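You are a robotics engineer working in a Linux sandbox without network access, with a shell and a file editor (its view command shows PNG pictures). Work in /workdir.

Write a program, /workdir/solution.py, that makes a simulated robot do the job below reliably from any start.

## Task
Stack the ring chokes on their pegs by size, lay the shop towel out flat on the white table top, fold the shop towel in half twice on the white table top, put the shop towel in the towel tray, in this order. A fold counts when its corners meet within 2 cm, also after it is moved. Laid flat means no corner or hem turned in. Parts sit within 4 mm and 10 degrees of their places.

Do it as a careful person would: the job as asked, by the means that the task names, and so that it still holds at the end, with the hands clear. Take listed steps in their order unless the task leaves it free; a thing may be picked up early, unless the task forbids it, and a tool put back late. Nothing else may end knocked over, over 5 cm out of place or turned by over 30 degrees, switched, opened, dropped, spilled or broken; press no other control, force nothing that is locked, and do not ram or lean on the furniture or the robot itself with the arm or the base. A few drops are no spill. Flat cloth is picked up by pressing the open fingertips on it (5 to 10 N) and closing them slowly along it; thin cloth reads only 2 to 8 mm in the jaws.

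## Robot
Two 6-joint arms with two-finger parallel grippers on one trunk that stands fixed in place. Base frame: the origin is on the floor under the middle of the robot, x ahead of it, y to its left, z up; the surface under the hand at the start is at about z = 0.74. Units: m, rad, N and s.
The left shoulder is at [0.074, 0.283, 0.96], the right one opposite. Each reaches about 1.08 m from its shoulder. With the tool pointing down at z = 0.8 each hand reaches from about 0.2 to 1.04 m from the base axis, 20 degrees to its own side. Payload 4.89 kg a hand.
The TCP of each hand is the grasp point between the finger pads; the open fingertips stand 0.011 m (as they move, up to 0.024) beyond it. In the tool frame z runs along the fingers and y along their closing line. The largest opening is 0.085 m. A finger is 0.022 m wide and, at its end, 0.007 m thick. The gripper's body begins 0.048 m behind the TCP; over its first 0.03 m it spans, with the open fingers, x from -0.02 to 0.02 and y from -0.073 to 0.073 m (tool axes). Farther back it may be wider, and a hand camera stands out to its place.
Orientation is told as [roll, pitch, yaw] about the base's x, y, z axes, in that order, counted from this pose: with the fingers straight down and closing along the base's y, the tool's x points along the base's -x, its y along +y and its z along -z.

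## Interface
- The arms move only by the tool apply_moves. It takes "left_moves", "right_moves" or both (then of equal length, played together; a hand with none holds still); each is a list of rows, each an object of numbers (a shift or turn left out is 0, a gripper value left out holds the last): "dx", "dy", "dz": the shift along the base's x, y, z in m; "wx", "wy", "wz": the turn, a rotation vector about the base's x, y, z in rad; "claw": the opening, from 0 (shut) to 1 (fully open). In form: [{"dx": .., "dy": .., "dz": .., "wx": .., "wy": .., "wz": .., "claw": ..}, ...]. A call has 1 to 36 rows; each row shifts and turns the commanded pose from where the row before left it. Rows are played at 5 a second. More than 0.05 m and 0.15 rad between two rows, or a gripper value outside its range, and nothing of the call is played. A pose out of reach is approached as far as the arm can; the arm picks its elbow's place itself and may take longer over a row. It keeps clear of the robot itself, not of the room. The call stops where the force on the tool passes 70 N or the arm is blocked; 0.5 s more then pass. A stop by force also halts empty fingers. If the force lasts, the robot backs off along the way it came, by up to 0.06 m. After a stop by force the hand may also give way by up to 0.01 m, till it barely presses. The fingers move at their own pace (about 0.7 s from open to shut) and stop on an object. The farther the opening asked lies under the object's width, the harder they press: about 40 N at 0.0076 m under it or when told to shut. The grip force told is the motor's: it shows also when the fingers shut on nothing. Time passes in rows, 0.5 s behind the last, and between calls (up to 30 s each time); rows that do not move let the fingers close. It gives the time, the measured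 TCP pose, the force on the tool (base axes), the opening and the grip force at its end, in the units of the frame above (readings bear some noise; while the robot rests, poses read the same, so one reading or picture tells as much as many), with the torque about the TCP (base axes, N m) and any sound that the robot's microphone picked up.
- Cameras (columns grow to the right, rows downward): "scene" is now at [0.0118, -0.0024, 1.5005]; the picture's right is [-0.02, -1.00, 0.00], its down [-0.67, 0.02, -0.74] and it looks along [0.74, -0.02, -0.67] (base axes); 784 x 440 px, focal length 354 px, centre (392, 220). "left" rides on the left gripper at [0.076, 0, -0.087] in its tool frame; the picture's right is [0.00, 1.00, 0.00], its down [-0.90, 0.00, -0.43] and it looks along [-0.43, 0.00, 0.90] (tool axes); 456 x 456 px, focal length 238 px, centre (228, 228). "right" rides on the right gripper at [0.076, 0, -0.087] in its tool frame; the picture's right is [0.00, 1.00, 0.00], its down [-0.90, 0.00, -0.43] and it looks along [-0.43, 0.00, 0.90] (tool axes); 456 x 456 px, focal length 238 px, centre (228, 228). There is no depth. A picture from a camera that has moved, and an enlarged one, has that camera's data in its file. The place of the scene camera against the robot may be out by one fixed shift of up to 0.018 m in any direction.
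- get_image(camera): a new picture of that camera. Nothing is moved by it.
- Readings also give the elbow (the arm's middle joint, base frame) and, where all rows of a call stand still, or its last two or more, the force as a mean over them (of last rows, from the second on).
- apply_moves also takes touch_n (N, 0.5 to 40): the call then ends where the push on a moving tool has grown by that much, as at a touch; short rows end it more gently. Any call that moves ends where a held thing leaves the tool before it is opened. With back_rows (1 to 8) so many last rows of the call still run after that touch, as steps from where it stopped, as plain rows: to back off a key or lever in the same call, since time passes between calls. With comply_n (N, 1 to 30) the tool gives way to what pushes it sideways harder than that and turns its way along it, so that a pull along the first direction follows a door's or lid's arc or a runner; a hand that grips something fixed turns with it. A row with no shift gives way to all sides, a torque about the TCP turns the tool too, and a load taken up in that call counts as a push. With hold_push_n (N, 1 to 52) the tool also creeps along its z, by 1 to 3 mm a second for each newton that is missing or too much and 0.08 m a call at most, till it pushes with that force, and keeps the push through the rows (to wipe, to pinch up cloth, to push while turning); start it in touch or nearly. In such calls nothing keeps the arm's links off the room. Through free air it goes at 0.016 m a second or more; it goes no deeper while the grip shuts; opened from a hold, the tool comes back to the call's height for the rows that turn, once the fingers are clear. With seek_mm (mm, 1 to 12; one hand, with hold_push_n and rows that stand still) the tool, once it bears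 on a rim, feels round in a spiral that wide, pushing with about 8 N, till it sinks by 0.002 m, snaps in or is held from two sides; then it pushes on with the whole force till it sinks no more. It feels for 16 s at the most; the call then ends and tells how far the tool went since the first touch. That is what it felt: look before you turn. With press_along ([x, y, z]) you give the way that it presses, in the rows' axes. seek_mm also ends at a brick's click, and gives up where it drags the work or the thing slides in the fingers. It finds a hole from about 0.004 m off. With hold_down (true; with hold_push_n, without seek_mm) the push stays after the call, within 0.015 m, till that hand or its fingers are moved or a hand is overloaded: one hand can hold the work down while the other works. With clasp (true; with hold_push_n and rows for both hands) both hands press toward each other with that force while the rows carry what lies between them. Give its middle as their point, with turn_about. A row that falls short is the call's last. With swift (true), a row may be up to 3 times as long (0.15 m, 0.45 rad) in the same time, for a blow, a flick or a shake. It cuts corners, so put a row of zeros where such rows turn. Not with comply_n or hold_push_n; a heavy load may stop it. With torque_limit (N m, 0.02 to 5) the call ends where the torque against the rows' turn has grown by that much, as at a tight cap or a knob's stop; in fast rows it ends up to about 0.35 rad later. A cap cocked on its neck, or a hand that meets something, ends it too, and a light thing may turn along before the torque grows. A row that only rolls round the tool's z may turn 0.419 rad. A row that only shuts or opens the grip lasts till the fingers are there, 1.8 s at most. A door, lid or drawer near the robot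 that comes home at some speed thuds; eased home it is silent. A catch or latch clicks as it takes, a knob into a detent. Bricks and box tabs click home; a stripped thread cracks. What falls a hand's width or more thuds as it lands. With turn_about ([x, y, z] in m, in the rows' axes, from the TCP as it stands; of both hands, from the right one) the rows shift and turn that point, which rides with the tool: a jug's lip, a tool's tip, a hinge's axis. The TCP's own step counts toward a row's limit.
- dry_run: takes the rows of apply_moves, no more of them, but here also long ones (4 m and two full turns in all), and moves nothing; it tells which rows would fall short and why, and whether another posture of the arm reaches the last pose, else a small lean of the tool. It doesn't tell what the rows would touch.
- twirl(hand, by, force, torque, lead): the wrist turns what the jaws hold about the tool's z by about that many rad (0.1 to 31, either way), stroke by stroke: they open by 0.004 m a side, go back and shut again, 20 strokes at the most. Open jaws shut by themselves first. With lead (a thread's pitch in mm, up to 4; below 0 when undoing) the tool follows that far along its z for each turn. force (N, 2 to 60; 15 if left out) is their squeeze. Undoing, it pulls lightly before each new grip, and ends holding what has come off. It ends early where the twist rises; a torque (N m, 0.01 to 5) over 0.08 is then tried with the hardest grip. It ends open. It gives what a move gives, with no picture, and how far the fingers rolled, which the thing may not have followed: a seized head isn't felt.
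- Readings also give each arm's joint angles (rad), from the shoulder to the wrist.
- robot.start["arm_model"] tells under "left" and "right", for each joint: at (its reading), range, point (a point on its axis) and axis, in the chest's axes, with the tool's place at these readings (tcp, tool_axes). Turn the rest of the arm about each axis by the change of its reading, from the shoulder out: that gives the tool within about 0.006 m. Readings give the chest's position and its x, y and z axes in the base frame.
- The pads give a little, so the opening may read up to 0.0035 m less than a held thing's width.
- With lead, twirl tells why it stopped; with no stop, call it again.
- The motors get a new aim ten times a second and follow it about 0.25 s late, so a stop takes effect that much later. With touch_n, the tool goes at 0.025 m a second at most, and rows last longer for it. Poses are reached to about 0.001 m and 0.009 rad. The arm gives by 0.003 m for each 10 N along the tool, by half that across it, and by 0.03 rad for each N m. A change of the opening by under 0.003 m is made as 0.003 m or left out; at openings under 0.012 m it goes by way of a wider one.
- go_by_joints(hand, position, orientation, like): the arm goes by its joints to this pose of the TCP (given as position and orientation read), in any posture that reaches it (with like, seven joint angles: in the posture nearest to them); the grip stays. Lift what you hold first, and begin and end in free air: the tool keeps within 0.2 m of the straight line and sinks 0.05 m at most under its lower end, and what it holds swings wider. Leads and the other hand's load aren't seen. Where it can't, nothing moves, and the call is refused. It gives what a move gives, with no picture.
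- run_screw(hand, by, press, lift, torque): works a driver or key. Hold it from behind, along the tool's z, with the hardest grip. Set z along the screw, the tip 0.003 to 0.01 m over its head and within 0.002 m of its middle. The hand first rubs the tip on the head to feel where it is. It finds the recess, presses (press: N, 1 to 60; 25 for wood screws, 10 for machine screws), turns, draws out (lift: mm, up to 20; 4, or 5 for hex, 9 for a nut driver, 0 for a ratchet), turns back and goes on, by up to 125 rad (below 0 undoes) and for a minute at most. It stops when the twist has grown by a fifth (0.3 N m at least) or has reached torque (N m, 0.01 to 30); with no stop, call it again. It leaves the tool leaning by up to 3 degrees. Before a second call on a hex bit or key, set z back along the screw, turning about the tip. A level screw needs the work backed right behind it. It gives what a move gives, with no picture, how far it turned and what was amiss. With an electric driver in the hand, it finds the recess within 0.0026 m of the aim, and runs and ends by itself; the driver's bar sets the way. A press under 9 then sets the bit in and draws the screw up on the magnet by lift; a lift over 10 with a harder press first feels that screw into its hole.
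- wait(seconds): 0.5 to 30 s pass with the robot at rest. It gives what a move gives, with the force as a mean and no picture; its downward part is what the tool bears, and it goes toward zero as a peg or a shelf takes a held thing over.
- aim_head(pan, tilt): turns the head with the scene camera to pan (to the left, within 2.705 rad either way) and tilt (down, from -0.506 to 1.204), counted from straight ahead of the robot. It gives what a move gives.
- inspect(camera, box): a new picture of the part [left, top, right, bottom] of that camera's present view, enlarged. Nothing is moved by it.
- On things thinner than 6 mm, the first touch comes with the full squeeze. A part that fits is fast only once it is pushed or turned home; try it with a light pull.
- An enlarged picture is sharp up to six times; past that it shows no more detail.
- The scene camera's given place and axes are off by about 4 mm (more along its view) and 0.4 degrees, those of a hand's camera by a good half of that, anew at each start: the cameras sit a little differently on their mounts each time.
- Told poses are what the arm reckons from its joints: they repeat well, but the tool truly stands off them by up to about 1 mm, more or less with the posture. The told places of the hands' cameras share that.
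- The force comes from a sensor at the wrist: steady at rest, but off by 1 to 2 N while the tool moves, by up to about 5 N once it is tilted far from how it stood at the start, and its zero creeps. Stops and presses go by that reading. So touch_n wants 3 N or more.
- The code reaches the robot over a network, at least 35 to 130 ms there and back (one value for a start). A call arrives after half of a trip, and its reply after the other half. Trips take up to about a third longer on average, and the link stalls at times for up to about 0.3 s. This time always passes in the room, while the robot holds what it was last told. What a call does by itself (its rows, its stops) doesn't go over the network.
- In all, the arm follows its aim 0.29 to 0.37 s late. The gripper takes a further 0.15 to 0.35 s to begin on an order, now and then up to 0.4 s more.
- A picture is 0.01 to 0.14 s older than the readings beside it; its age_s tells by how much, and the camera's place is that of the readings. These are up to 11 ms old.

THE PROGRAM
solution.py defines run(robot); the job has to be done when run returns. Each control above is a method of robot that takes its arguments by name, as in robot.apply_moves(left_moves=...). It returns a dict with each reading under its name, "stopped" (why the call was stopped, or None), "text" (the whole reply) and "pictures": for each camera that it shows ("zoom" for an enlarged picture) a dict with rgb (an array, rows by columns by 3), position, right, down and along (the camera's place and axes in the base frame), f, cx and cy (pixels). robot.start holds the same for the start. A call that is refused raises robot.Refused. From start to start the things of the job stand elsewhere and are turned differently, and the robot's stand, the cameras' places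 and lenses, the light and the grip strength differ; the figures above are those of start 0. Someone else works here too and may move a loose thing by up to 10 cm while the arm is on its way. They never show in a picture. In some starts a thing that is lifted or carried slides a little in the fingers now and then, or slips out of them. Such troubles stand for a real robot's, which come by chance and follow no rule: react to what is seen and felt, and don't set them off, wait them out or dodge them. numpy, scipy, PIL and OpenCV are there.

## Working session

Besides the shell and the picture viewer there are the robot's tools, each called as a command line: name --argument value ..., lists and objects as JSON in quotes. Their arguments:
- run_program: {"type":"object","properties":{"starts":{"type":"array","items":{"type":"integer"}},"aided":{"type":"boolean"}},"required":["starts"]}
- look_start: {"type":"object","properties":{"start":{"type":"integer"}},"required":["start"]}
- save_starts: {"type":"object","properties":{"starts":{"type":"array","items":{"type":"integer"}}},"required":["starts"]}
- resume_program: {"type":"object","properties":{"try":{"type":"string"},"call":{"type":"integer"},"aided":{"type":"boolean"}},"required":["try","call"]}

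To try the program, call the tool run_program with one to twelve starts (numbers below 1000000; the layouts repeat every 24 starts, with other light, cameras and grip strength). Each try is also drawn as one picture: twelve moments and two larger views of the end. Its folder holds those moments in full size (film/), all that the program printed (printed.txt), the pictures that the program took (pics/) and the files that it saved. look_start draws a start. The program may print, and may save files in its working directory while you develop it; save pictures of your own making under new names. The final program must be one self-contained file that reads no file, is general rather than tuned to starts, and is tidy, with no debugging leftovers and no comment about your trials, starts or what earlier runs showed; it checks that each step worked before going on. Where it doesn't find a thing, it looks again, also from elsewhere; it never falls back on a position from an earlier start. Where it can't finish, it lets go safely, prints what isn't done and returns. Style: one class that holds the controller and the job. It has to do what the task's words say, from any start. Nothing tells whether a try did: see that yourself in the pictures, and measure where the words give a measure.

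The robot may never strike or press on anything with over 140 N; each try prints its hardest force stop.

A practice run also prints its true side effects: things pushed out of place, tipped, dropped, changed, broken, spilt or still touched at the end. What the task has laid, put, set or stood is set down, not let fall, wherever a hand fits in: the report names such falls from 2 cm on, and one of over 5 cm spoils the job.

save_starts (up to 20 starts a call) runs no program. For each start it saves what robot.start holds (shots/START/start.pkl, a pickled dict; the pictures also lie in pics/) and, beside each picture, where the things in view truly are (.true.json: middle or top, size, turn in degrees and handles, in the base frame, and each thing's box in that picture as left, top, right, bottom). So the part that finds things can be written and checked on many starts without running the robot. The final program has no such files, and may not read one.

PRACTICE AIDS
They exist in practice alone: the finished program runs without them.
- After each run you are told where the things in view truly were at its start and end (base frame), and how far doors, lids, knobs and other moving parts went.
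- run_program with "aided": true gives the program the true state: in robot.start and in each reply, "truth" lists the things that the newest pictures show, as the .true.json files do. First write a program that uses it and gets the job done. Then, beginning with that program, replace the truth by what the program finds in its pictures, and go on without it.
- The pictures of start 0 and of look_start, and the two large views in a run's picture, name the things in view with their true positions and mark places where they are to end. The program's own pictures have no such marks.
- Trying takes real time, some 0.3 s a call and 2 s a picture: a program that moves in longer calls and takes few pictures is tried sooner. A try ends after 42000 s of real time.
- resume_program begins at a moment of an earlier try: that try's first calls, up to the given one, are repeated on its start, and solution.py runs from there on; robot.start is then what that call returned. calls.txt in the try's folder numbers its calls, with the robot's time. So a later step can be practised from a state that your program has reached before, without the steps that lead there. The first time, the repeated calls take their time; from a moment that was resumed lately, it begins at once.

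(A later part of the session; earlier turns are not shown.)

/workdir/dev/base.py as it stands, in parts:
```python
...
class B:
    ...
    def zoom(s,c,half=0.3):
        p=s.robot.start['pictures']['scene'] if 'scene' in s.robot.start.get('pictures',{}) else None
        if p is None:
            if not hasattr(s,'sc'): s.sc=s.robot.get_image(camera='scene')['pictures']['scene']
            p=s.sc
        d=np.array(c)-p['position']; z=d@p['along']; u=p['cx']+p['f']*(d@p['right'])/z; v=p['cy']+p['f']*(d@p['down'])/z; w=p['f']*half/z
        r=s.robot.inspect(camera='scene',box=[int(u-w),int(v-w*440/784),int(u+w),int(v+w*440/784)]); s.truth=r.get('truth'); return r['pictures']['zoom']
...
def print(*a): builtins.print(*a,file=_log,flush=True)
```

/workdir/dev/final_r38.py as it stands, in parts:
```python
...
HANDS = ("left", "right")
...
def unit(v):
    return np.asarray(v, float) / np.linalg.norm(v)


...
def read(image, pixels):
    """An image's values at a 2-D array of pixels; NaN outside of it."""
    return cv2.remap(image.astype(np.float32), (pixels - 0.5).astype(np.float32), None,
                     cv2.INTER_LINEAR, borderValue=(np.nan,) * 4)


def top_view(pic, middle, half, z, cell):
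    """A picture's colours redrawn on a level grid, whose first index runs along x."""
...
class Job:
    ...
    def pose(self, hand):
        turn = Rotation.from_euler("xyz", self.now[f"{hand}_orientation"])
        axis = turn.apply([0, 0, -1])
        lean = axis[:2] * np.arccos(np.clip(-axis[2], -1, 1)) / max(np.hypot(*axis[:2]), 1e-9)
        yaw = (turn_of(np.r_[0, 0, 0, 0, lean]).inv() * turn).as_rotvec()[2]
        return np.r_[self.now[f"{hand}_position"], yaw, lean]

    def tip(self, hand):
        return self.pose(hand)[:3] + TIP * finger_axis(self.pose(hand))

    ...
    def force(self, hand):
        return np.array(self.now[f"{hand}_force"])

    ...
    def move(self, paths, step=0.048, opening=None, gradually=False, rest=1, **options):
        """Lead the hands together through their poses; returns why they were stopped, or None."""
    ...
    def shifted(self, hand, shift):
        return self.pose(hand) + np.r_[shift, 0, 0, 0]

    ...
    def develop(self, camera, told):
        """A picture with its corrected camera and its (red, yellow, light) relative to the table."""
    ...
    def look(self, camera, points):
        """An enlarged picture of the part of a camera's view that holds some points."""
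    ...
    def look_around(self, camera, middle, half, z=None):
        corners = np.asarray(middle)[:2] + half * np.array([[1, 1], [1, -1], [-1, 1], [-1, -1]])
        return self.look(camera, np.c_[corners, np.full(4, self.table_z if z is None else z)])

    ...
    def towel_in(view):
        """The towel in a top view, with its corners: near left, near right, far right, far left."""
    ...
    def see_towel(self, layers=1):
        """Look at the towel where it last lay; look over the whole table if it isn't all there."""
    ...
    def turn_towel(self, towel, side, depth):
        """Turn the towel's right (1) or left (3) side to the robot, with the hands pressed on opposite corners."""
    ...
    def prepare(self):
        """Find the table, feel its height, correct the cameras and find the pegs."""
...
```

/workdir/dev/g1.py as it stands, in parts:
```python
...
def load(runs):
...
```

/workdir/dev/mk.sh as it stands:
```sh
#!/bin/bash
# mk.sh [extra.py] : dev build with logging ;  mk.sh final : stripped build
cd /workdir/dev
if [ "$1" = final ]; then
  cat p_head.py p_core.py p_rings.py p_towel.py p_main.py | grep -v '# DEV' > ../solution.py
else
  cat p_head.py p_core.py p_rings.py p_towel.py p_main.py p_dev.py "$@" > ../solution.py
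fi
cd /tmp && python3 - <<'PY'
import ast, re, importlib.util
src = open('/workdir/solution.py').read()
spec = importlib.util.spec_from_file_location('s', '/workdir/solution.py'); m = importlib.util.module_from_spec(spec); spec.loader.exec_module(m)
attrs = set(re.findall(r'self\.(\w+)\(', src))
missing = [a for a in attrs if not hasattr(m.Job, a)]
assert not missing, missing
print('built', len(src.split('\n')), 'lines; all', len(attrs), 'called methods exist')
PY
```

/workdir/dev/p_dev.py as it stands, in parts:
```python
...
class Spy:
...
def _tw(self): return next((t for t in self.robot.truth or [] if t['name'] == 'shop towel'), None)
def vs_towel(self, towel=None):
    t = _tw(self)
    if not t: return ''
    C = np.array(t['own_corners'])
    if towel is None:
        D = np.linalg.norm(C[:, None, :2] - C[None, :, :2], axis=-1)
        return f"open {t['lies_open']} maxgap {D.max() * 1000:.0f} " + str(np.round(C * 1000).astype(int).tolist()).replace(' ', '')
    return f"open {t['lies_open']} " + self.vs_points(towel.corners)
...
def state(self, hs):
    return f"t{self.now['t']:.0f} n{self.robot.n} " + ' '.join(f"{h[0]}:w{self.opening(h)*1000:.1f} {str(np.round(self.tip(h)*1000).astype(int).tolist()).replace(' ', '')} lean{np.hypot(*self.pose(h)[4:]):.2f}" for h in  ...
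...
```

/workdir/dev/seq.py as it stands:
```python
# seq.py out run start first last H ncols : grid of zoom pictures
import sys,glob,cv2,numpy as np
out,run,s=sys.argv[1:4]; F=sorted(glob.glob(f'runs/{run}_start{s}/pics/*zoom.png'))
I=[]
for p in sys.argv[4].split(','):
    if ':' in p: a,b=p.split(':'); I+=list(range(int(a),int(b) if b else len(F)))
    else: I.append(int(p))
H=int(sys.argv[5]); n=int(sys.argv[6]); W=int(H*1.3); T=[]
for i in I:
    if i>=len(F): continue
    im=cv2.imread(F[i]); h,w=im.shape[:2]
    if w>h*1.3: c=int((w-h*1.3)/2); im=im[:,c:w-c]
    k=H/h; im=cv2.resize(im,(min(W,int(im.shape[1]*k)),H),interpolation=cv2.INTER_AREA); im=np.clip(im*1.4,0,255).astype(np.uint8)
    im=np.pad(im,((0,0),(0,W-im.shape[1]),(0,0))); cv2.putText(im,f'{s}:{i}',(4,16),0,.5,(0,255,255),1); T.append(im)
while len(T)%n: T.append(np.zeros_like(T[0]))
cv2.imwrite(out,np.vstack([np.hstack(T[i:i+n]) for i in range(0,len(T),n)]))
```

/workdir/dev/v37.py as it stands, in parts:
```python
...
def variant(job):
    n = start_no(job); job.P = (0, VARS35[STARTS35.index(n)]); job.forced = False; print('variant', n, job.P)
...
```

```bash
cd /workdir; cat dev/p_dev.py; cat dev/x8.py | head -60; head -5 runs/038_start227/calls.txt; ls runs/038_start227/pics | tail -60 | tr '\n' ' '
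```

```text
# DEV section
import builtins, time
_log = open('log.txt', 'w')
np.set_printoptions(precision=4, suppress=True, linewidth=200, legacy='1.25')
def print(*a): builtins.print(*a, file=_log, flush=True)
class Spy:
    def __init__(s, robot):
        s.r = robot; s.start = robot.start; s.truth = robot.start.get('truth'); s.Refused = robot.Refused; s.n = 0; s.pics = 0
    def __getattr__(s, k):
        f = getattr(s.r, k)
        def g(**a):
            r = f(**a); s.n += 1
            if r.get('truth') is not None and k in ('inspect', 'get_image'): s.truth = r['truth']
            if k == 'apply_moves':
                for l in r['text'].split('\n'):
                    if 'out of reach' in l or 'sound' in l or 'clear' in l or 'blocked' in l or 'left the tool' in l: print('   !', s.n, l[:200])
            return r
        return g
def vs_truth(self, p):
    T = [t for t in self.robot.truth or [] if 'choke' in t['name']]
    if not T: return ''
    t = min(T, key=lambda t: gap(t['centre'], p))
    return f"{t['name'][0]}{np.round((p - t['centre']) * 1000, 1)} tilt {t['tilt']}"
Job.vs_truth = vs_truth
def _tw(self): return next((t for t in self.robot.truth or [] if t['name'] == 'shop towel'), None)
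def vs_towel(self, towel=None):
    t = _tw(self)
    if not t: return ''
    C = np.array(t['own_corners'])
    if towel is None:
        D = np.linalg.norm(C[:, None, :2] - C[None, :, :2], axis=-1)
        return f"open {t['lies_open']} maxgap {D.max() * 1000:.0f} " + str(np.round(C * 1000).astype(int).tolist()).replace(' ', '')
    return f"open {t['lies_open']} " + self.vs_points(towel.corners)
def vs_points(self, P):
    t = _tw(self)
    if not t: return ''
    C = np.array(t['own_corners']); out = []
    for p in P:
        c = C[np.linalg.norm(C[:, :2] - p, axis=1).argmin()]; out.append(np.round(np.r_[c[:2] - p, c[2] - .741] * 1000).astype(int).tolist())
    return 'true-seen ' + str(out).replace(' ', '')
def state(self, hs):
    return f"t{self.now['t']:.0f} n{self.robot.n} " + ' '.join(f"{h[0]}:w{self.opening(h)*1000:.1f} {str(np.round(self.tip(h)*1000).astype(int).tolist()).replace(' ', '')} lean{np.hypot(*self.pose(h)[4:]):.2f}" for h in hs)
Job.vs_towel = vs_towel; Job.vs_points = vs_points; Job.state = state; Job.P = {}
def vs_tray(self):
    t = next((t for t in self.robot.truth or [] if t['name'] == 'towel tray' and 'centre' in t), None) or next((t for t in self.robot.truth or [] if t['name'] == 'towel tray'), None)
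    return t and f"{t.get('centre', t.get('top'))} {t.get('yaw')}"
Job.vs_tray = vs_tray
import pickle
def peek(self, tag, hands=False):
    if hands:
        for h in HANDS: self.look(h, self.tip(h) + 0.06 * np.array([[1, 0, 1], [-1, 0, -0.5], [1, 0, -0.5], [-1, 0, 1]]))
    self.look_around('scene', (0.8, -0.08), 0.28, 0.76); print(' ', tag, self.state(HANDS), self.vs_towel())
def mark(self, tag):
    print(tag, self.state([]), round(time.time() - _T0), self.vs_towel())
    pickle.dump({k: v for k, v in self.__dict__.items() if k not in ('robot', 'overview', 'now')} | {'start': {k: self.robot.start[k] for k in ('arm_model', 'chest position')}}, open('state.pkl', 'wb'))
Job.peek = peek; Job.mark = mark; _T0 = time.time()
def start_no(job):
    M={0.68195853: 0, 0.55486599: 1, 0.61155852: 2, 0.57885576: 3, 0.56176049: 4, 0.55285867: 5, 0.5183513: 6, 0.54235302: 7, 0.67415687: 8, 0.64956822: 9, 0.63737033: 10, 0.57556285: 11, 0.69096143: 12, 0.61746569: 13, 0.67575349: 14, 0.57746182: 15, 0.55845132: 16, 0.55236207: 17, 0.59376589: 18, 0.53375754: 19, 0.52436469: 20, 0.60935282: 21, 0.51826973: 22, 0.5137521: 23}
    s=job.robot.start; k=s['left_position'][0]+s['right_position'][0]*1e-4
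    return M[min(M,key=lambda a:abs(a-k))]
def variant(job): pass
def run(robot):
    job = Job(Spy(robot)); variant(job); job.work()
    job.look_around('scene', (0.8, -0.45), 0.25); job.mark('END'); print(_tw(job))
    builtins.print(open('log.txt').read().split('\n')[-4][:200])
import os, pickle, json
def setup(robot, n, felt):
    st = pickle.load(open(f'/workdir/shots/{n}/start.pkl', 'rb'))
    spy = Spy(robot); spy.start = st
    job = Job(spy); job.now = robot.start; dy = 0.05 if n in (15, 17, 23) else 0
    job.table = np.array([[.59, -.77 + dy], [1.19, .51 + dy]]); job.edge = job.felt_edge = felt
    job.board = SimpleNamespace(middle=np.array([.92, .235 + dy]), across=np.array([1., 0]), half=np.array([.04, .1]))
    job.scene = robot.get_image(camera='scene')['pictures']['scene']
    job.look_around('scene', (0.82, -0.1), 0.31)
    return job
def shots(job, tag, scene=True):
    for h in HANDS:
        job.look(h, job.tip(h) + 0.05 * np.array([[1, 0, 1], [-1, 0, -0.5], [1, 0, -0.5], [-1, 0, 1]]))
    if scene: job.look_around('scene', (0.95, -0.08), 0.24)
    print(tag, job.state(HANDS), job.vs_towel()); builtins.print(tag, job.state(HANDS), job.vs_towel())
def run(robot):
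    V = json.load(open('/workdir/dev/variant.json')); job = setup(robot, V['n'], V['felt']); job.P = V
    C = np.array(_tw(job)['own_corners'])[:, :2][[3, 0, 1, 2]]
    way = unit(C[1] - C[0])
    job.hem_spots = lambda t: [C[0] + MARGIN * way, C[1] - MARGIN * way]
    job.take_hem(None); shots(job, 'take')
    starts = np.array([job.tip(h)[:2] for h in HANDS])
    sides = C[:1:-1] - C[:2]
    ends = starts + np.array([unit(s) for s in sides]) * (0.459 - 2 * 0.018 + V.get('more', 0.002))
    across = np.array([[0.5], [-0.5]]) * unit(ends[0] - ends[1])
    ends = ends.mean(axis=0) + across * (gap(*starts) + 0.004); starts = starts + across * 0.004
    top = V.get('top', 0.008)
    paths = {hand: [(start + part * (end - start), top + rise * gap(start, end) / 2, lean) for part, rise, lean in ARCH] for hand, start, end in zip(HANDS, starts, ends)}
    job.lead({h: p[:5] for h, p in paths.items()}, rest=0); shots(job, 'arch', False)
    job.lead({h: p[5:] for h, p in paths.items()}); shots(job, 'over')
    W = V['W']; tips = {hand: job.tip(hand) for hand in HANDS}
    def pose(hand, x, z):
        for lean in np.arange(job.pose(hand)[4], 1.0, 0.02):
            p = pose_at(tips[hand] + (x, 0, z) + W / 2 * np.array([np.cos(lean), 0, np.sin(lean)]), -SIDE[hand] * np.pi / 2, (lean, 0), tip_length(W))
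            if job.spare_reach(hand, p) > 0: return p
    for i, (x, z) in enumerate(V['marks']):
        job.move({hand: [pose(hand, x, z)] for hand in HANDS}, step=0.005 if i == 0 else 0.008, opening=W, gradually=True, rest=V.get('rest', 1)); shots(job, 'rel')
1 3.0 s apply_moves
2 4.2 s aim_head
3 5.3 s wait
4 5.4 s get_image
5 5.5 s inspect
257_zoom.json 257_zoom.png 264_zoom.json 264_zoom.png 281_zoom.json 281_zoom.png 289_zoom.json 289_zoom.png 290_zoom.json 290_zoom.png 291_zoom.json 291_zoom.png 298_zoom.json 298_zoom.png 305_zoom.json 305_zoom.png 310_zoom.json 310_zoom.png 311_zoom.json 311_zoom.png 319_zoom.json 319_zoom.png 320_zoom.json 320_zoom.png 321_zoom.json 321_zoom.png 322_zoom.json 322_zoom.png 329_zoom.json 329_zoom.png 339_zoom.json 339_zoom.png 340_zoom.json 340_zoom.png 341_zoom.json 341_zoom.png 342_zoom.json 342_zoom.png 351_zoom.json 351_zoom.png 355_zoom.json 355_zoom.png 356_zoom.json 356_zoom.png 364_zoom.json 364_zoom.png 377_zoom.json 377_zoom.png 378_zoom.json 378_zoom.png 379_zoom.json 379_zoom.png 380_zoom.json 380_zoom.png 381_zoom.json 381_zoom.png 382_zoom.json 382_zoom.png 386_zoom.json 386_zoom.png 
```

save_starts --starts '[227]'

```text
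shots/227: start.pkl, pics/000_scene.true.json, pics/000_right.true.json, pics/000_left.true.json
```

```bash
cd /workdir; ls runs/038_start227/pics | head -40 | tr '\n' ' '; cat runs/038_start227/pics/305_zoom.json | head -c 600; grep -n -E "inspect|get_image" runs/038_start227/calls.txt | head -20
```

```text
000_left.json 000_left.png 000_right.json 000_right.png 000_scene.json 000_scene.png 005_scene.json 005_scene.png 006_zoom.json 006_zoom.png 011_zoom.json 011_zoom.png 014_zoom.json 014_zoom.png 016_zoom.json 016_zoom.png 019_zoom.json 019_zoom.png 021_zoom.json 021_zoom.png 024_zoom.json 024_zoom.png 026_zoom.json 026_zoom.png 029_zoom.json 029_zoom.png 031_zoom.json 031_zoom.png 032_zoom.json 032_zoom.png 035_zoom.json 035_zoom.png 038_zoom.json 038_zoom.png 040_zoom.json 040_zoom.png 043_zoom.json 043_zoom.png 045_zoom.json 045_zoom.png {"position": [0.011, -0.0002, 1.4988], "right": [-0.0017, -1.0, 0.0], "down": [-0.682, 0.0011, -0.7314], "along": [0.7314, -0.0012, -0.682], "f": 1083.0, "cx": 300.5, "cy": 159.6, "age_s": 0.044}4:4 5.4 s get_image
5:5 5.5 s inspect
9:9 15.7 s inspect
11:11 20.4 s inspect
13:13 23.3 s inspect
15:15 27.1 s inspect
17:17 30.4 s inspect
19:19 34.1 s inspect
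21:21 36.8 s inspect
23:23 39.2 s inspect
25:25 44.0 s inspect
26:26 44.4 s inspect
28:28 48.4 s inspect
30:30 51.3 s inspect
32:32 54.2 s inspect
34:34 58.4 s inspect
36:36 61.3 s inspect
38:38 64.3 s inspect
40:40 68.4 s inspect
42:42 71.4 s inspect
```

```bash
cd /workdir; cat > dev/h5.py <<'EOF'
# h5.py run start : the state after prepare(), from a try's own pictures
import sys,glob,json,pickle,cv2,numpy as np,importlib.util
spec=importlib.util.spec_from_file_location('s','/workdir/dev/final_r38.py'); m=importlib.util.module_from_spec(spec); spec.loader.exec_module(m)
run,s=sys.argv[1:3]
def told(f):
    t={k:np.array(v) if isinstance(v,list) else v for k,v in json.load(open(f[:-3]+'json')).items()}; t['rgb']=np.ascontiguousarray(cv2.imread(f)[...,::-1]); return t
Z=sorted(glob.glob(f'runs/{run}_start{s}/pics/*zoom.png')); SC=sorted(glob.glob(f'runs/{run}_start{s}/pics/*scene.png'))
class R:
    start=pickle.load(open(f'shots/{s}/start.pkl','rb'))
    def inspect(self,**k): return {'pictures':{'zoom':told(Z.pop(0))}}
    def get_image(self,**k): return {'pictures':{'scene':told(SC[1])}}
    def aim_head(self,**k): return self.start
    wait=aim_head
job=m.Job(R()); job.travel=job.park=job.feel_table=lambda *a,**k:None; job.table_z=.7403
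job.prepare()
print(job.mount,job.table,job.board,[p.xy for p in job.pegs])
pickle.dump({k:v for k,v in job.__dict__.items() if k in ('mount','table','board','white','scene','table_z','pegs','hand_view')},open(f'dev/state_{s}.pkl','wb'))
EOF
python3 dev/h5.py 038 227
cat > dev/x9.py <<'EOF'

import json
def setup(robot, V):
    spy = Spy(robot); spy.start = pickle.load(open(f"/workdir/shots/{V['n']}/start.pkl", 'rb'))
    job = Job(spy); job.__dict__.update(pickle.load(open(f"/workdir/dev/state_{V['n']}.pkl", 'rb'))); job.P = V
    job.now = robot.start if 'left_position' in robot.start else robot.wait(seconds=0.5)
    job.edge = job.felt_edge = V.get('edge', 0.59); job.towel_spot = np.array(V.get('spot', (0.92, -0.07))); job.hem_end = 0; job.bow = 0.008
    job.tray = SimpleNamespace(corners=np.array([[.64, -.40], [.95, -.40], [.95, -.67], [.64, -.67]]))
    return job
def layers(job):
    c = np.array(_tw(job)['own_corners']) * 1000; u = unit((c[2] - c[1])[:2]); v = np.array([u[1], -u[0]])
    return f"rel {np.round((c[[3, 0]] - c[[2, 1]])[:, :2] @ np.array([v, u]).T).ravel()} " + job.vs_towel()
def run(robot):
    V = json.load(open('/workdir/dev/variant.json')); job = setup(robot, V)
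    exec(V.get('code', ''), globals())
    towel = job.see_towel(2); print('before', layers(job))
    job.turn_towel(towel, 3, V.get('depth', 0.035))
    job.see_towel(2); print('after', layers(job))
    builtins.print(open('log.txt').read())
EOF
echo '{"n":227}' > dev/variant.json; bash dev/mk.sh x9.py
```

```text
{'left': array([ 0.00204928,  0.00122187, -0.0001575 ,  0.00262858,  0.00413215,
        0.00549094]), 'right': array([0., 0., 0., 0., 0., 0.]), 'scene': array([ 0.00018297,  0.00074699, -0.00528819, -0.00508582,  0.0055275 ,
        0.00022987])} [[ 0.6   -0.776]
 [ 1.188  0.516]] namespace(middle=array([0.9237126, 0.244    ]), across=array([ 1., -0.]), half=array([0.051     , 0.10000001])) [array([0.92028112, 0.17899766]), array([0.92094315, 0.23933571]), array([0.92096123, 0.30930644])]
built 1523 lines; all 97 called methods exist
```

resume_program --try "038_start227" --call 269 --aided true

```text
start 227: the program ran to its end; ended at 550 s after 10 calls; force stops 0; side effects: none; picture: runs/040_start227/film.png
truly, at the start (base frame, m): large ring choke middle [0.645, 0.315, 0.749], turned 82.0 degrees; large ring choke middle [0.726, 0.244, 0.749], turned -90.0 degrees; large ring choke middle [0.881, 0.039, 0.749], turned -122.0 degrees; medium ring choke middle [0.639, 0.233, 0.748], turned -55.0 degrees; medium ring choke middle [0.814, 0.126, 0.748], turned -91.0 degrees; medium ring choke middle [0.967, 0.39, 0.748], turned -122.0 degrees; small ring choke middle [0.74, 0.101, 0.746], turned 152.0 degrees; small ring choke middle [0.783, 0.318, 0.746], turned -99.0 degrees; small ring choke middle [0.788, 0.252, 0.746], turned -77.0 degrees; shop towel middle [0.862, -0.175, 0.746], its own corners [[0.673,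 -0.093, 0.741], [0.726, -0.323, 0.741], [1.05, -0.268, 0.741], [1.005, -0.057, 0.741]], 45% lying open; white table top top [0.89, -0.13, 0.74], turned -90.0 degrees; towel tray top [0.795, -0.535, 0.744], turned -90.0 degrees
truly, at the end (base frame, m): large ring choke middle [0.921, 0.309, 0.802], turned 82.0 degrees; large ring choke middle [0.921, 0.309, 0.784], turned -90.0 degrees; large ring choke middle [0.921, 0.309, 0.767], turned -125.0 degrees; medium ring choke middle [0.919, 0.239, 0.797], turned -54.0 degrees; medium ring choke middle [0.92, 0.239, 0.781], turned -90.0 degrees; medium ring choke middle [0.921, 0.239, 0.766], turned -125.0 degrees; small ring choke middle [0.92, 0.179, 0.789], turned 153.0 degrees; small ring choke middle [0.92, 0.179, 0.764], turned -98.0 degrees; small ring choke middle [0.92, 0.179, 0.777], turned -26.0 degrees; shop towel middle [0.788, -0.028, 0.742], its own corners [[0.968, 0.093, 0.742], [0.96, 0.081, 0.741], [0.607, 0.079, 0.741], [0.614, 0.081, 0.742]], 52% lying open; white table top top [0.89, -0.13, 0.74], turned -90.0 degrees; towel tray top [0.795, -0.535, 0.744], turned -90.0 degrees; towel tray middle [0.795, -0.535, 0.757], turned -90.0 degrees
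before rel [ 2. -8. 13. -7.] open 0.51 maxgap 361 [[1044,-247,742],[1031,-240,741],[1027,114,741],[1029,106,743]]
  press t536 n4 l:w0.0 [993,75,744] lean0.30 r:w0.0 [854,-208,742] lean0.03 [5.8, 4.6]
  slid t544 n5 l:w0.0 [643,44,745] lean0.31 r:w0.0 [927,-94,741] lean0.03 None
after rel [ 2. -7. 12. -8.] open 0.52 maxgap 361 [[968,93,742],[960,81,741],[607,79,741],[614,81,742]]
```

```bash
cd /workdir
cat > dev/x10.py <<'EOF'

def told_file(f):
    t = {k: np.array(v) if isinstance(v, list) else v for k, v in json.load(open(f[:-3] + 'json')).items()}; t['rgb'] = np.ascontiguousarray(cv2.imread(f)[..., ::-1]); return t
def run(robot):
    V = json.load(open('/workdir/dev/variant.json')); job = setup(robot, V)
    print('resumed', job.state(HANDS), [np.round(job.force(h), 1) for h in HANDS], [np.round(job.tip(h), 4) for h in HANDS], robot.start.get('text', '')[-900:])
    pic = job.develop('scene', told_file('/workdir/dev/pic311.png'))
    towel = job.towel_in(top_view(pic, (0.92, -0.07), 0.31, job.table_z + 0.004, 0.001))
    follow, play, travel = job.follow, job.play, job.travel
    def follow2(paths, **o):
        if 'hold_push_n' not in o: print('planned', {h: np.round(p[0], 4) for h, p in paths.items()}, {h: np.round(job.pose(h), 4) for h in paths}); return
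        job.follow, job.play, job.travel = follow, play, travel
        paths = {h: p + np.r_[(job.pose(h) - p[0])[:2], 0, 0, 0, 0] for h, p in paths.items()}
        r = follow(paths, **o); print('forces', [np.round(job.force(h), 1) for h in HANDS], job.now['text'][-700:]); return r
    job.follow = follow2; job.play = job.travel = lambda *a, **k: None
    job.turn_towel(towel, 3, 0.035)
    job.see_towel(2); print('after', layers(job))
    builtins.print(open('log.txt').read())
EOF
cp runs/038_start227/pics/311_zoom.png dev/pic311.png; cp runs/038_start227/pics/311_zoom.json dev/pic311.json; bash dev/mk.sh x9.py x10.py; grep -h "slid\|press" runs/037_start4/log.txt | head -20 | cut -c1-150; for s in 224 225 226 227 228 229 230 231 232 233 234 235; do python3 - <<EOF
L=[l.split() for l in open('runs/038_start$s/calls.txt')]
k=[i for i in range(len(L)-4) if all(L[i+j][3]=='inspect' for j in range(4))]
i=k[0]; print($s,[round(float(L[j][1])-float(L[j-1][1]),1) for j in range(i-6,i)])
EOF
done
```

```text
built 1541 lines; all 97 called methods exist
  press t348 n190 l:w0.0 [679,-13,742] lean0.01 r:w0.0 [732,-217,742] lean0.00 [5.1, 5.2]
  slid t351 n191 l:w0.0 [603,55,742] lean0.01 r:w0.0 [605,-157,742] lean0.01 None
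  press t406 n214 l:w0.0 [657,54,745] lean0.30 r:w0.0 [967,-295,743] lean0.27 [4.4, 5.4]
  slid t413 n215 l:w0.0 [987,65,744] lean0.31 r:w0.0 [629,-237,744] lean0.27 None
  press t425 n222 l:w0.0 [633,64,742] lean0.01 r:w0.0 [640,-240,741] lean0.00 [5.0, 4.4]
  slid t427 n223 l:w0.0 [606,64,742] lean0.01 r:w0.0 [604,-240,741] lean0.00 None
  press t476 n246 l:w0.0 [969,80,743] lean0.28 r:w0.0 [970,-230,742] lean0.09 [5.6, 4.7]
  slid t477 n247 l:w0.0 [985,80,743] lean0.27 r:w0.0 [985,-230,742] lean0.09 None
  press t490 n255 l:w0.0 [644,71,742] lean0.00 r:w0.0 [642,-239,741] lean0.00 [4.8, 5.6]
  slid t492 n256 l:w0.0 [605,72,742] lean0.01 r:w0.0 [605,-240,741] lean0.01 None
  press t531 n278 l:w0.0 [997,72,744] lean0.33 r:w0.0 [853,-211,742] lean0.03 [5.0, 5.6]
  slid t538 n279 l:w0.0 [642,45,745] lean0.33 r:w0.0 [926,-96,742] lean0.03 None
  press t551 n288 l:w0.0 [642,58,743] lean0.00 r:w0.0 [634,-129,742] lean0.00 [4.8, 5.7]
  slid t553 n289 l:w0.0 [605,60,743] lean0.01 r:w0.0 [605,-128,742] lean0.01 None
  press t599 n315 r:w85.1 [849,-9,730] lean0.00 [4.0]
  slid t612 n317 r:w86.1 [700,69,730] lean0.01 None
  press t643 n328 l:w0.0 [673,172,743] lean0.00 r:w0.0 [644,-22,744] lean0.00 [4.8, 4.7]
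  slid t645 n329 l:w0.0 [604,177,743] lean0.01 r:w0.0 [604,-17,744] lean0.00 None
  press t658 n335 l:w0.0 [719,175,745] lean0.01 r:w0.0 [722,-6,744] lean0.01 [5.7, 5.2]
  slid t660 n336 l:w0.0 [776,176,745] lean0.01 r:w0.0 [780,-6,745] lean0.01 None
224 [5.0, 1.3, 2.0, 7.3, 1.4, 4.4]
225 [4.9, 1.6, 2.0, 7.6, 1.4, 4.5]
226 [5.1, 1.4, 2.0, 7.6, 1.3, 4.5]
227 [5.2, 1.6, 1.9, 7.6, 1.5, 4.3]
228 [5.1, 1.5, 2.0, 7.5, 1.4, 4.4]
229 [4.9, 1.5, 1.9, 7.5, 1.3, 4.4]
230 [4.8, 1.5, 1.9, 7.5, 1.3, 4.3]
231 [5.0, 1.3, 2.0, 7.4, 1.3, 4.6]
232 [5.1, 1.5, 1.9, 7.3, 1.3, 4.4]
233 [4.9, 1.6, 1.9, 7.4, 1.3, 4.6]
234 [5.1, 1.6, 2.0, 7.6, 1.4, 4.4]
235 [5.0, 1.4, 1.9, 7.4, 1.3, 4.3]
```

resume_program --try "038_start227" --call 272 --aided true

```text
start 227: the program ran to its end; ended at 550 s after 6 calls; force stops 0; side effects: none; picture: runs/041_start227/film.png
truly, at the start (base frame, m): large ring choke middle [0.645, 0.315, 0.749], turned 82.0 degrees; large ring choke middle [0.726, 0.244, 0.749], turned -90.0 degrees; large ring choke middle [0.881, 0.039, 0.749], turned -122.0 degrees; medium ring choke middle [0.639, 0.233, 0.748], turned -55.0 degrees; medium ring choke middle [0.814, 0.126, 0.748], turned -91.0 degrees; medium ring choke middle [0.967, 0.39, 0.748], turned -122.0 degrees; small ring choke middle [0.74, 0.101, 0.746], turned 152.0 degrees; small ring choke middle [0.783, 0.318, 0.746], turned -99.0 degrees; small ring choke middle [0.788, 0.252, 0.746], turned -77.0 degrees; shop towel middle [0.862, -0.175, 0.746], its own corners [[0.673, -0.093, 0.741], [0.726, -0.323, 0.741], [1.05, -0.268, 0.741], [1.005, -0.057, 0.741]], 45% lying open; white table top top [0.89, -0.13, 0.74], turned -90.0 degrees; towel tray top [0.795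, -0.535, 0.744], turned -90.0 degrees
truly, at the end (base frame, m): large ring choke middle [0.921, 0.309, 0.802], turned 82.0 degrees; large ring choke middle [0.921, 0.309, 0.784], turned -90.0 degrees; large ring choke middle [0.921, 0.309, 0.767], turned -125.0 degrees; medium ring choke middle [0.919, 0.239, 0.797], turned -54.0 degrees; medium ring choke middle [0.92, 0.239, 0.781], turned -90.0 degrees; medium ring choke middle [0.921, 0.239, 0.766], turned -125.0 degrees; small ring choke middle [0.92, 0.179, 0.789], turned 153.0 degrees; small ring choke middle [0.92, 0.179, 0.764], turned -98.0 degrees; small ring choke middle [0.92, 0.179, 0.777], turned -26.0 degrees; shop towel middle [0.787, -0.026, 0.742], its own corners [[0.962, 0.101, 0.741], [0.96, 0.082, 0.741], [0.607, 0.079, 0.741], [0.61, 0.081, 0.742]], 52% lying open; white table top top [0.89, -0.13, 0.74], turned -90.0 degrees; towel tray top [0.795, -0.535, 0.744], turned -90.0 degrees; towel tray middle [0.795, -0.535, 0.757], turned -90.0 degrees
resumed t536 n0 l:w0.0 [994,75,744] lean0.30 r:w0.0 [854,-207,741] lean0.03 [array([-1.6, -0.5,  5.2]), array([-0.7,  0.1,  5.1])] [array([0.9938, 0.0749, 0.744 ]), array([ 0.8536, -0.2074,  0.7412])] : [0.279, 0.122, -2.337]
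left_force: [-1.6, -0.5, 5.2]
left_mean force: [-1.04, -0.71, 3.59]
left_wrist_torque: [0.1, -0.03, 0.06]
left_gripper_width: 0.0
left_grasp_force: 34.2
left_joint angles: [0.206, 1.442, 0.0, 0.25, 1.991, 1.524, -2.142]
left_elbow: [0.471, 0.3271, 1.0148]
right_position: [0.8529, -0.2075, 0.7652]
right_orientation: [-0.016, -0.024, 0.787]
right_force: [-0.7, 0.1, 5.1]
right_mean force: [-0.42, 0.08, 3.37]
right_wrist_torque: [-0.07, 0.03, 0.01]
right_gripper_width: 0.0
right_grasp_force: 35.3
right_joint angles: [0.096, 1.0, 0.0, 1.063, 2.093, 1.566, -0.691]
right_elbow: [0.4151, -0.3789, 1.19]
left joints allow a turn about the tool's z of: [0.873, -5.061]
right joints allow a turn about the tool's z of: [3.665, -2.269]
chest position: [-0.0002, -0.0002, 0.9601]
chest axes: [[1.0, 0.0, 0.0003], [0.0, 1.0, 0.0], [-0.0003, 0.0, 1.0]]
head pan, tilt: [-0.002, 0.75]
planned {'left': array([ 0.9863,  0.0775,  0.7682, -2.3585,  0.2814, -0.104 ]), 'right': array([ 0.8523, -0.2083,  0.7693,  0.7831,  0.0281,  0.0105])} {'left': array([ 0.9871,  0.0775,  0.7669, -2.3542,  0.2839, -0.1083]), 'right': array([ 0.8529, -0.2075,  0.7652,  0.7868,  0.0283,  0.0057])}
  press t536 n0 l:w0.0 [994,75,744] lean0.30 r:w0.0 [854,-207,741] lean0.03 [5.2, 5.1]
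forces [array([ 2.1, -0.5,  5.9]), array([-0.3, -2.1,  6.2])] 9, 0.705, 0.0, 1.803, 2.81, 1.574, -0.407]
left_elbow: [0.3129, 0.3118, 1.2842]
right_position: [0.9278, -0.096, 0.7648]
right_orientation: [-0.023, 0.007, 2.358]
right_force: [-0.3, -2.1, 6.2]
right_mean force: [-0.52, -1.71, 6.13]
right_wrist_torque: [0.01, -0.03, 0.0]
right_gripper_width: 0.0
right_grasp_force: 35.4
right_joint angles: [0.209, 1.414, 0.0, 0.215, 1.651, 1.564, -2.147]
right_elbow: [0.469, -0.326, 1.0271]
left joints allow a turn about the tool's z of: [2.618, -3.316]
right joints allow a turn about the tool's z of: [5.061, -0.873]
chest position: [-0.0001, -0.0002, 0.9601]
chest axes: [[1.0, 0.0, 0.0003], [0.0, 1.0, 0.0], [-0.0003, 0.0, 1.0]]
head pan, tilt: [-0.002, 0.75]
  slid t544 n1 l:w0.0 [645,44,744] lean0.30 r:w0.0 [928,-96,741] lean0.02 None
after rel [ 2. -3. 19. -2.] open 0.52 maxgap 356 [[962,101,741],[960,82,741],[607,79,741],[610,81,742]]
```

```bash
cd /workdir
python3 - <<'EOF'
s=open('dev/x10.py').read()
s=s.replace("""r = follow(paths, **o); print('forces', [np.round(job.force(h), 1) for h in HANDS], job.now['text'][-700:]); return r""",
"""o['hold_push_n'] = V.get('push', 5); n = len(paths['left']); k = V.get('piece', n)
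        for a in range(0, n, k):
            part = {h: p[a:a + k].copy() for h, p in paths.items()}
            for h in part: part[h][:, 2] = job.pose(h)[2]
            r = follow(part, **(o | V.get('opts', {})))
            if k < n:
                for h in HANDS: job.look(h, job.tip(h) + 0.06 * np.array([[1, 1, 1], [-1, -1, -0.5], [1, -1, -0.5], [-1, 1, 1]]))
                job.look_around('scene', (0.8, -0.08), 0.28, 0.76)
            print(a, job.state(HANDS), [np.round(job.force(h), 1).tolist() for h in HANDS], layers(job) if k < n else '')
        return r""")
s=s.replace(""", robot.start.get('text', '')[-900:])""",""")
    if V.get('piece'):
        for h in HANDS: job.look(h, job.tip(h) + 0.06 * np.array([[1, 1, 1], [-1, -1, -0.5], [1, -1, -0.5], [-1, 1, 1]]))
        job.look_around('scene', (0.8, -0.08), 0.28, 0.76); print(layers(job))""")
s=s.replace("print('planned', {h: np.round(p[0], 4) for h, p in paths.items()}, {h: np.round(job.pose(h), 4) for h in paths}); return","return")
open('dev/x10.py','w').write(s)
EOF
echo '{"n":227,"piece":5}' > dev/variant.json; bash dev/mk.sh x9.py x10.py
```

```text
built 1553 lines; all 97 called methods exist
```

resume_program --try "038_start227" --call 272 --aided true

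```text
start 227: the program ran to its end; ended at 560 s after 36 calls; force stops 0; side effects: none; picture: runs/042_start227/film.png
truly, at the start (base frame, m): large ring choke middle [0.645, 0.315, 0.749], turned 82.0 degrees; large ring choke middle [0.726, 0.244, 0.749], turned -90.0 degrees; large ring choke middle [0.881, 0.039, 0.749], turned -122.0 degrees; medium ring choke middle [0.639, 0.233, 0.748], turned -55.0 degrees; medium ring choke middle [0.814, 0.126, 0.748], turned -91.0 degrees; medium ring choke middle [0.967, 0.39, 0.748], turned -122.0 degrees; small ring choke middle [0.74, 0.101, 0.746], turned 152.0 degrees; small ring choke middle [0.783, 0.318, 0.746], turned -99.0 degrees; small ring choke middle [0.788, 0.252, 0.746], turned -77.0 degrees; shop towel middle [0.862, -0.175, 0.746], its own corners [[0.673, -0.093, 0.741], [0.726, -0.323, 0.741], [1.05, -0.268, 0.741], [1.005, -0.057, 0.741]], 45% lying open; white table top top [0.89, -0.13, 0.74], turned -90.0 degrees; towel tray top [0.795, -0.535, 0.744], turned -90.0 degrees
truly, at the end (base frame, m): large ring choke middle [0.921, 0.309, 0.802], turned 82.0 degrees; large ring choke middle [0.921, 0.309, 0.784], turned -90.0 degrees; large ring choke middle [0.921, 0.309, 0.767], turned -125.0 degrees; medium ring choke middle [0.919, 0.239, 0.797], turned -54.0 degrees; medium ring choke middle [0.92, 0.239, 0.781], turned -90.0 degrees; medium ring choke middle [0.921, 0.239, 0.766], turned -125.0 degrees; small ring choke middle [0.92, 0.179, 0.789], turned 153.0 degrees; small ring choke middle [0.92, 0.179, 0.764], turned -98.0 degrees; small ring choke middle [0.92, 0.179, 0.777], turned -26.0 degrees; shop towel middle [0.786, -0.024, 0.742],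 its own corners [[0.961, 0.103, 0.741], [0.959, 0.084, 0.741], [0.607, 0.079, 0.741], [0.61, 0.082, 0.742]], 51% lying open; white table top top [0.89, -0.13, 0.74], turned -90.0 degrees; towel tray top [0.795, -0.535, 0.744], turned -90.0 degrees; towel tray middle [0.795, -0.535, 0.757], turned -90.0 degrees
resumed t536 n0 l:w0.0 [994,75,744] lean0.30 r:w0.0 [854,-207,741] lean0.03 [array([-1.6, -0.5,  5.2]), array([-0.7,  0.1,  5.1])] [array([0.9938, 0.0749, 0.744 ]), array([ 0.8536, -0.2074,  0.7412])]
rel [ 2. -8. 13. -7.] open 0.51 maxgap 361 [[1044,-247,742],[1031,-240,741],[1027,114,741],[1029,106,743]]
  press t536 n3 l:w0.0 [994,75,744] lean0.30 r:w0.0 [854,-207,741] lean0.03 [5.2, 5.1]
0 t539 n7 l:w0.0 [938,64,744] lean0.30 r:w0.0 [798,-218,741] lean0.04 [[1.2, -0.3, 4.4], [1.6, 0.7, 5.6]] rel [ 2. -8. 12. -7.] open 0.51 maxgap 361 [[988,-258,742],[976,-251,741],[971,103,741],[973,95,743]]
5 t541 n11 l:w0.0 [876,66,744] lean0.30 r:w0.0 [774,-233,741] lean0.03 [[2.0, -1.4, 6.0], [-1.8, 0.8, 4.4]] rel [ 2. -7. 13. -8.] open 0.52 maxgap 361 [[966,-249,742],[952,-243,741],[905,107,741],[908,100,743]]
10 t544 n15 l:w0.0 [823,74,743] lean0.30 r:w0.0 [827,-241,741] lean0.03 [[1.7, -1.0, 6.5], [-2.0, 0.5, 4.7]] rel [ 1. -7. 12. -7.] open 0.52 maxgap 361 [[1013,-192,742],[999,-191,741],[837,123,741],[841,117,742]]
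15 t546 n19 l:w0.0 [771,66,744] lean0.30 r:w0.0 [880,-230,741] lean0.04 [[1.8, -0.8, 5.3], [-1.3, -1.0, 4.2]] rel [ 2. -8. 13. -7.] open 0.52 maxgap 362 [[1040,-121,742],[1026,-126,741],[767,117,741],[774,113,742]]
20 t549 n23 l:w0.0 [715,58,744] lean0.30 r:w0.0 [912,-189,741] lean0.03 [[2.0, -1.1, 5.5], [-1.0, -0.9, 3.7]] rel [ 2. -8. 13. -7.] open 0.52 maxgap 362 [[1029,-34,742],[1017,-43,741],[695,105,741],[703,103,742]]
25 t552 n27 l:w0.0 [662,50,744] lean0.30 r:w0.0 [925,-122,741] lean0.03 [[2.6, -0.2, 7.0], [-0.7, -1.6, 5.4]] rel [ 2. -7. 12. -8.] open 0.52 maxgap 361 [[990,58,742],[981,47,741],[630,88,741],[637,89,742]]
30 t554 n31 l:w0.0 [644,44,744] lean0.30 r:w0.0 [928,-94,741] lean0.03 [[1.8, -1.4, 4.7], [-0.1, -1.8, 4.5]] rel [ 1. -6. 12. -7.] open 0.52 maxgap 359 [[967,95,742],[960,83,741],[608,78,741],[614,79,742]]
  slid t554 n31 l:w0.0 [644,44,744] lean0.30 r:w0.0 [928,-94,741] lean0.03 None
after rel [ 3. -3. 19. -2.] open 0.51 maxgap 355 [[961,103,741],[959,84,741],[607,79,741],[610,82,742]]
```

```bash
cd /workdir; ls runs/042_start227/pics/*zoom.png | tail -5; python3 dev/seq.py dev/v.png 042 227 0,1,2,21,22,23,24 400 4
python3 - <<'EOF'
s=open('dev/x10.py').read()
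s=s.replace("""        return r
""","""        if 'lift' in V:
            def snap(tag):
                for h in HANDS: job.look(h, job.tip(h) + 0.05 * np.array([[1, 1, 1], [-1, -1, -0.5], [1, -1, -0.5], [-1, 1, 1]]))
                job.look_around('scene', (0.92, -0.08), 0.12, 0.76); print(tag, job.state(HANDS), [np.round(job.force(h), 1).tolist() for h in HANDS], layers(job))
            for hands, shift in V['lift']:
                job.move({h: [job.shifted(h, shift)] for h in hands}, step=0.005); snap(str((hands, shift)))
        return r
""",1)
open('dev/x10.py','w').write(s)
EOF
echo '{"n":227,"lift":[[["right"],[0,0,0.005]],[["right"],[0,0,0.005]],[["right"],[0,0,0.01]],[["right"],[0,0,0.01]],[["left"],[0,0,0.03]]]}' > dev/variant.json; bash dev/mk.sh x9.py x10.py
```

```text
runs/042_start227/pics/346_zoom.png
runs/042_start227/pics/347_zoom.png
runs/042_start227/pics/351_zoom.png
runs/042_start227/pics/352_zoom.png
runs/042_start227/pics/353_zoom.png
built 1559 lines; all 97 called methods exist
```

View /workdir/dev/v.png

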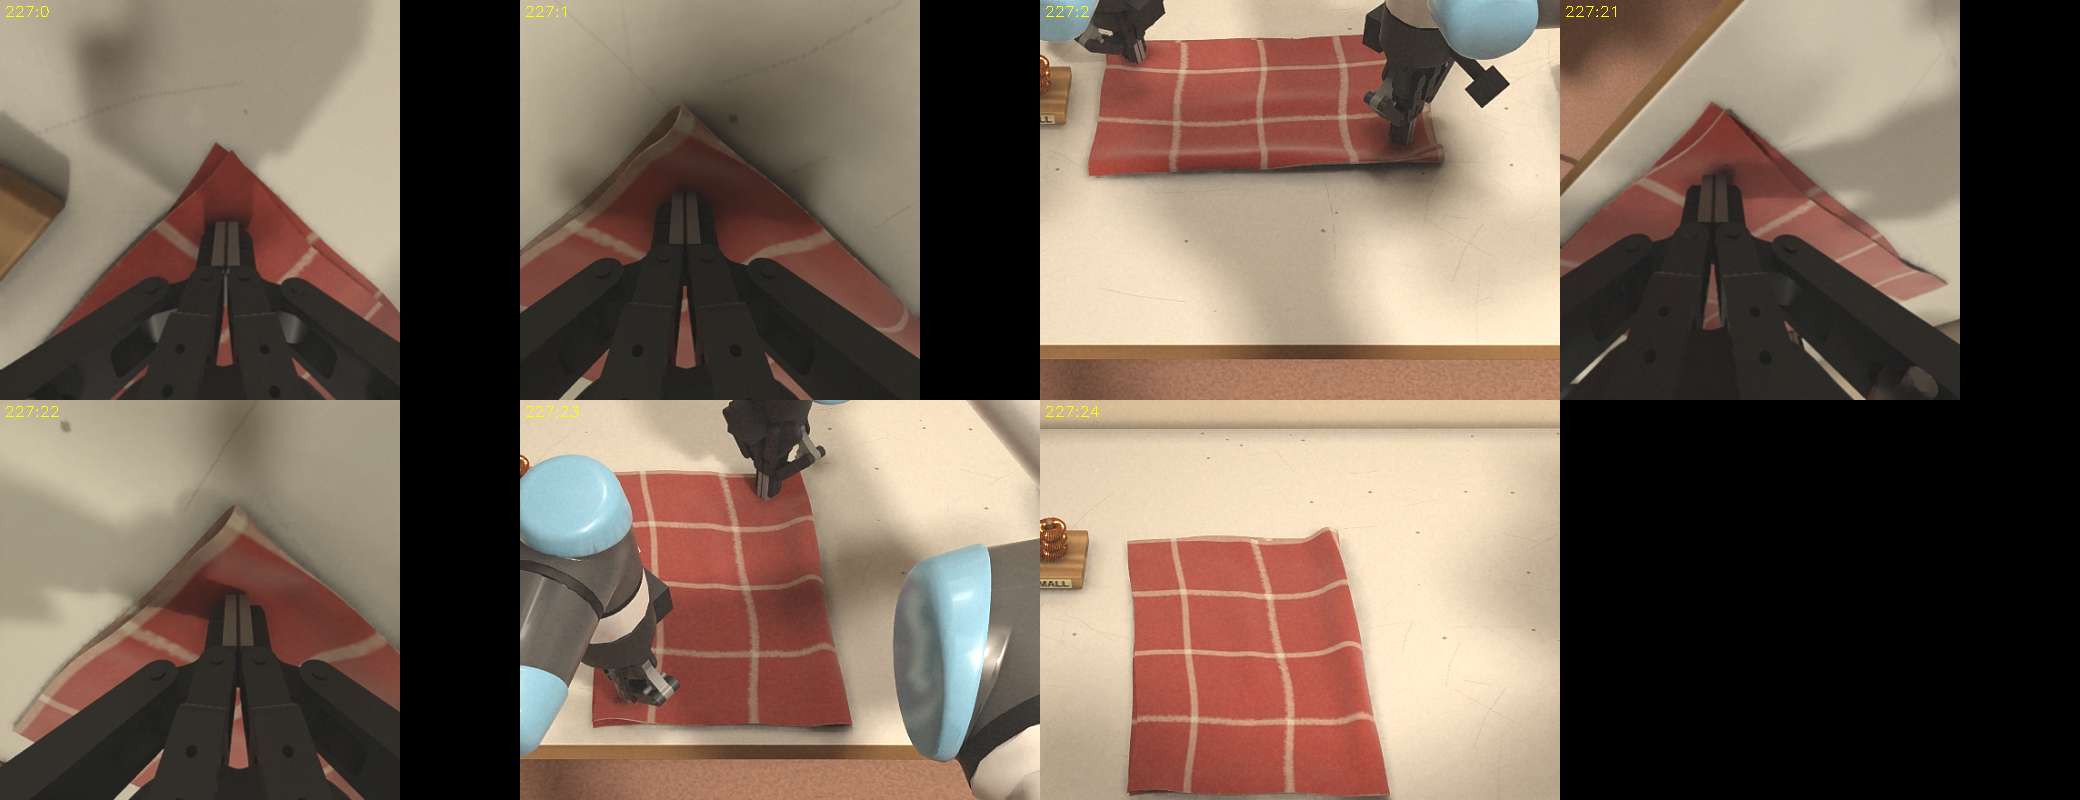

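resume_program --try "038_start227" --call 272 --aided true

```text
start 227: the program ran to its end; ended at 560 s after 26 calls; force stops 0; side effects: none; picture: runs/043_start227/film.png
truly, at the start (base frame, m): large ring choke middle [0.645, 0.315, 0.749], turned 82.0 degrees; large ring choke middle [0.726, 0.244, 0.749], turned -90.0 degrees; large ring choke middle [0.881, 0.039, 0.749], turned -122.0 degrees; medium ring choke middle [0.639, 0.233, 0.748], turned -55.0 degrees; medium ring choke middle [0.814, 0.126, 0.748], turned -91.0 degrees; medium ring choke middle [0.967, 0.39, 0.748], turned -122.0 degrees; small ring choke middle [0.74, 0.101, 0.746], turned 152.0 degrees; small ring choke middle [0.783, 0.318, 0.746], turned -99.0 degrees; small ring choke middle [0.788, 0.252, 0.746], turned -77.0 degrees; shop towel middle [0.862, -0.175, 0.746], its own corners [[0.673, -0.093, 0.741], [0.726, -0.323, 0.741], [1.05, -0.268, 0.741], [1.005, -0.057, 0.741]], 45% lying open; white table top top [0.89, -0.13, 0.74], turned -90.0 degrees; towel tray top [0.795, -0.535, 0.744], turned -90.0 degrees
truly, at the end (base frame, m): large ring choke middle [0.921, 0.309, 0.802], turned 82.0 degrees; large ring choke middle [0.921, 0.309, 0.784], turned -90.0 degrees; large ring choke middle [0.921, 0.309, 0.767], turned -125.0 degrees; medium ring choke middle [0.919, 0.239, 0.797], turned -54.0 degrees; medium ring choke middle [0.92, 0.239, 0.781], turned -90.0 degrees; medium ring choke middle [0.921, 0.239, 0.766], turned -125.0 degrees; small ring choke middle [0.92, 0.179, 0.789], turned 153.0 degrees; small ring choke middle [0.92, 0.179, 0.764], turned -98.0 degrees; small ring choke middle [0.92, 0.179, 0.777], turned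 -26.0 degrees; shop towel middle [0.787, -0.026, 0.742], its own corners [[0.963, 0.1, 0.741], [0.959, 0.082, 0.741], [0.607, 0.078, 0.741], [0.612, 0.081, 0.742]], 52% lying open; white table top top [0.89, -0.13, 0.74], turned -90.0 degrees; towel tray top [0.795, -0.535, 0.744], turned -90.0 degrees; towel tray middle [0.795, -0.535, 0.757], turned -90.0 degrees
resumed t536 n0 l:w0.0 [994,75,744] lean0.30 r:w0.0 [854,-207,741] lean0.03 [array([-1.6, -0.5,  5.2]), array([-0.7,  0.1,  5.1])] [array([0.9938, 0.0749, 0.744 ]), array([ 0.8536, -0.2074,  0.7412])]
  press t536 n0 l:w0.0 [994,75,744] lean0.30 r:w0.0 [854,-207,741] lean0.03 [5.2, 5.1]
0 t544 n1 l:w0.0 [644,44,744] lean0.30 r:w0.0 [928,-95,741] lean0.02 [[1.4, -0.7, 4.2], [0.3, -1.8, 6.0]] 
(['right'], [0, 0, 0.005]) t545 n5 l:w0.0 [644,44,744] lean0.30 r:w0.0 [927,-94,744] lean0.02 [[1.0, 0.1, 6.4], [-0.2, -0.3, 0.2]] rel [ 1. -6. 13. -7.] open 0.52 maxgap 359 [[968,94,742],[961,81,741],[609,78,741],[615,79,743]]
(['right'], [0, 0, 0.005]) t547 n9 l:w0.0 [644,44,744] lean0.30 r:w0.0 [928,-94,748] lean0.02 [[1.1, -0.1, 6.5], [-0.3, -0.4, 0.5]] rel [ 1. -6. 13. -7.] open 0.52 maxgap 359 [[968,94,742],[961,81,741],[609,78,741],[615,79,743]]
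(['right'], [0, 0, 0.01]) t549 n13 l:w0.0 [644,44,744] lean0.30 r:w0.0 [927,-94,758] lean0.02 [[1.1, 0.1, 6.5], [-0.3, 0.0, -0.1]] rel [ 1. -6. 13. -7.] open 0.52 maxgap 359 [[968,94,742],[961,81,741],[609,78,741],[615,79,743]]
(['right'], [0, 0, 0.01]) t551 n17 l:w0.0 [644,44,744] lean0.30 r:w0.0 [927,-94,768] lean0.02 [[1.1, 0.1, 6.6], [-0.1, -0.3, 0.0]] rel [ 1. -6. 13. -7.] open 0.52 maxgap 359 [[968,94,742],[961,81,741],[609,78,741],[615,79,743]]
(['left'], [0, 0, 0.03]) t554 n21 l:w0.0 [645,44,772] lean0.30 r:w0.0 [927,-94,767] lean0.02 [[0.3, -1.0, -0.3], [-0.3, -0.3, -0.1]] rel [ -2. -11.  13.  -7.] open 0.51 maxgap 359 [[966,96,742],[959,83,741],[607,78,741],[618,76,753]]
  slid t554 n21 l:w0.0 [645,44,772] lean0.30 r:w0.0 [927,-94,767] lean0.02 None
after rel [ 3. -5. 18. -4.] open 0.52 maxgap 357 [[963,100,741],[959,82,741],[607,78,741],[612,81,742]]
```

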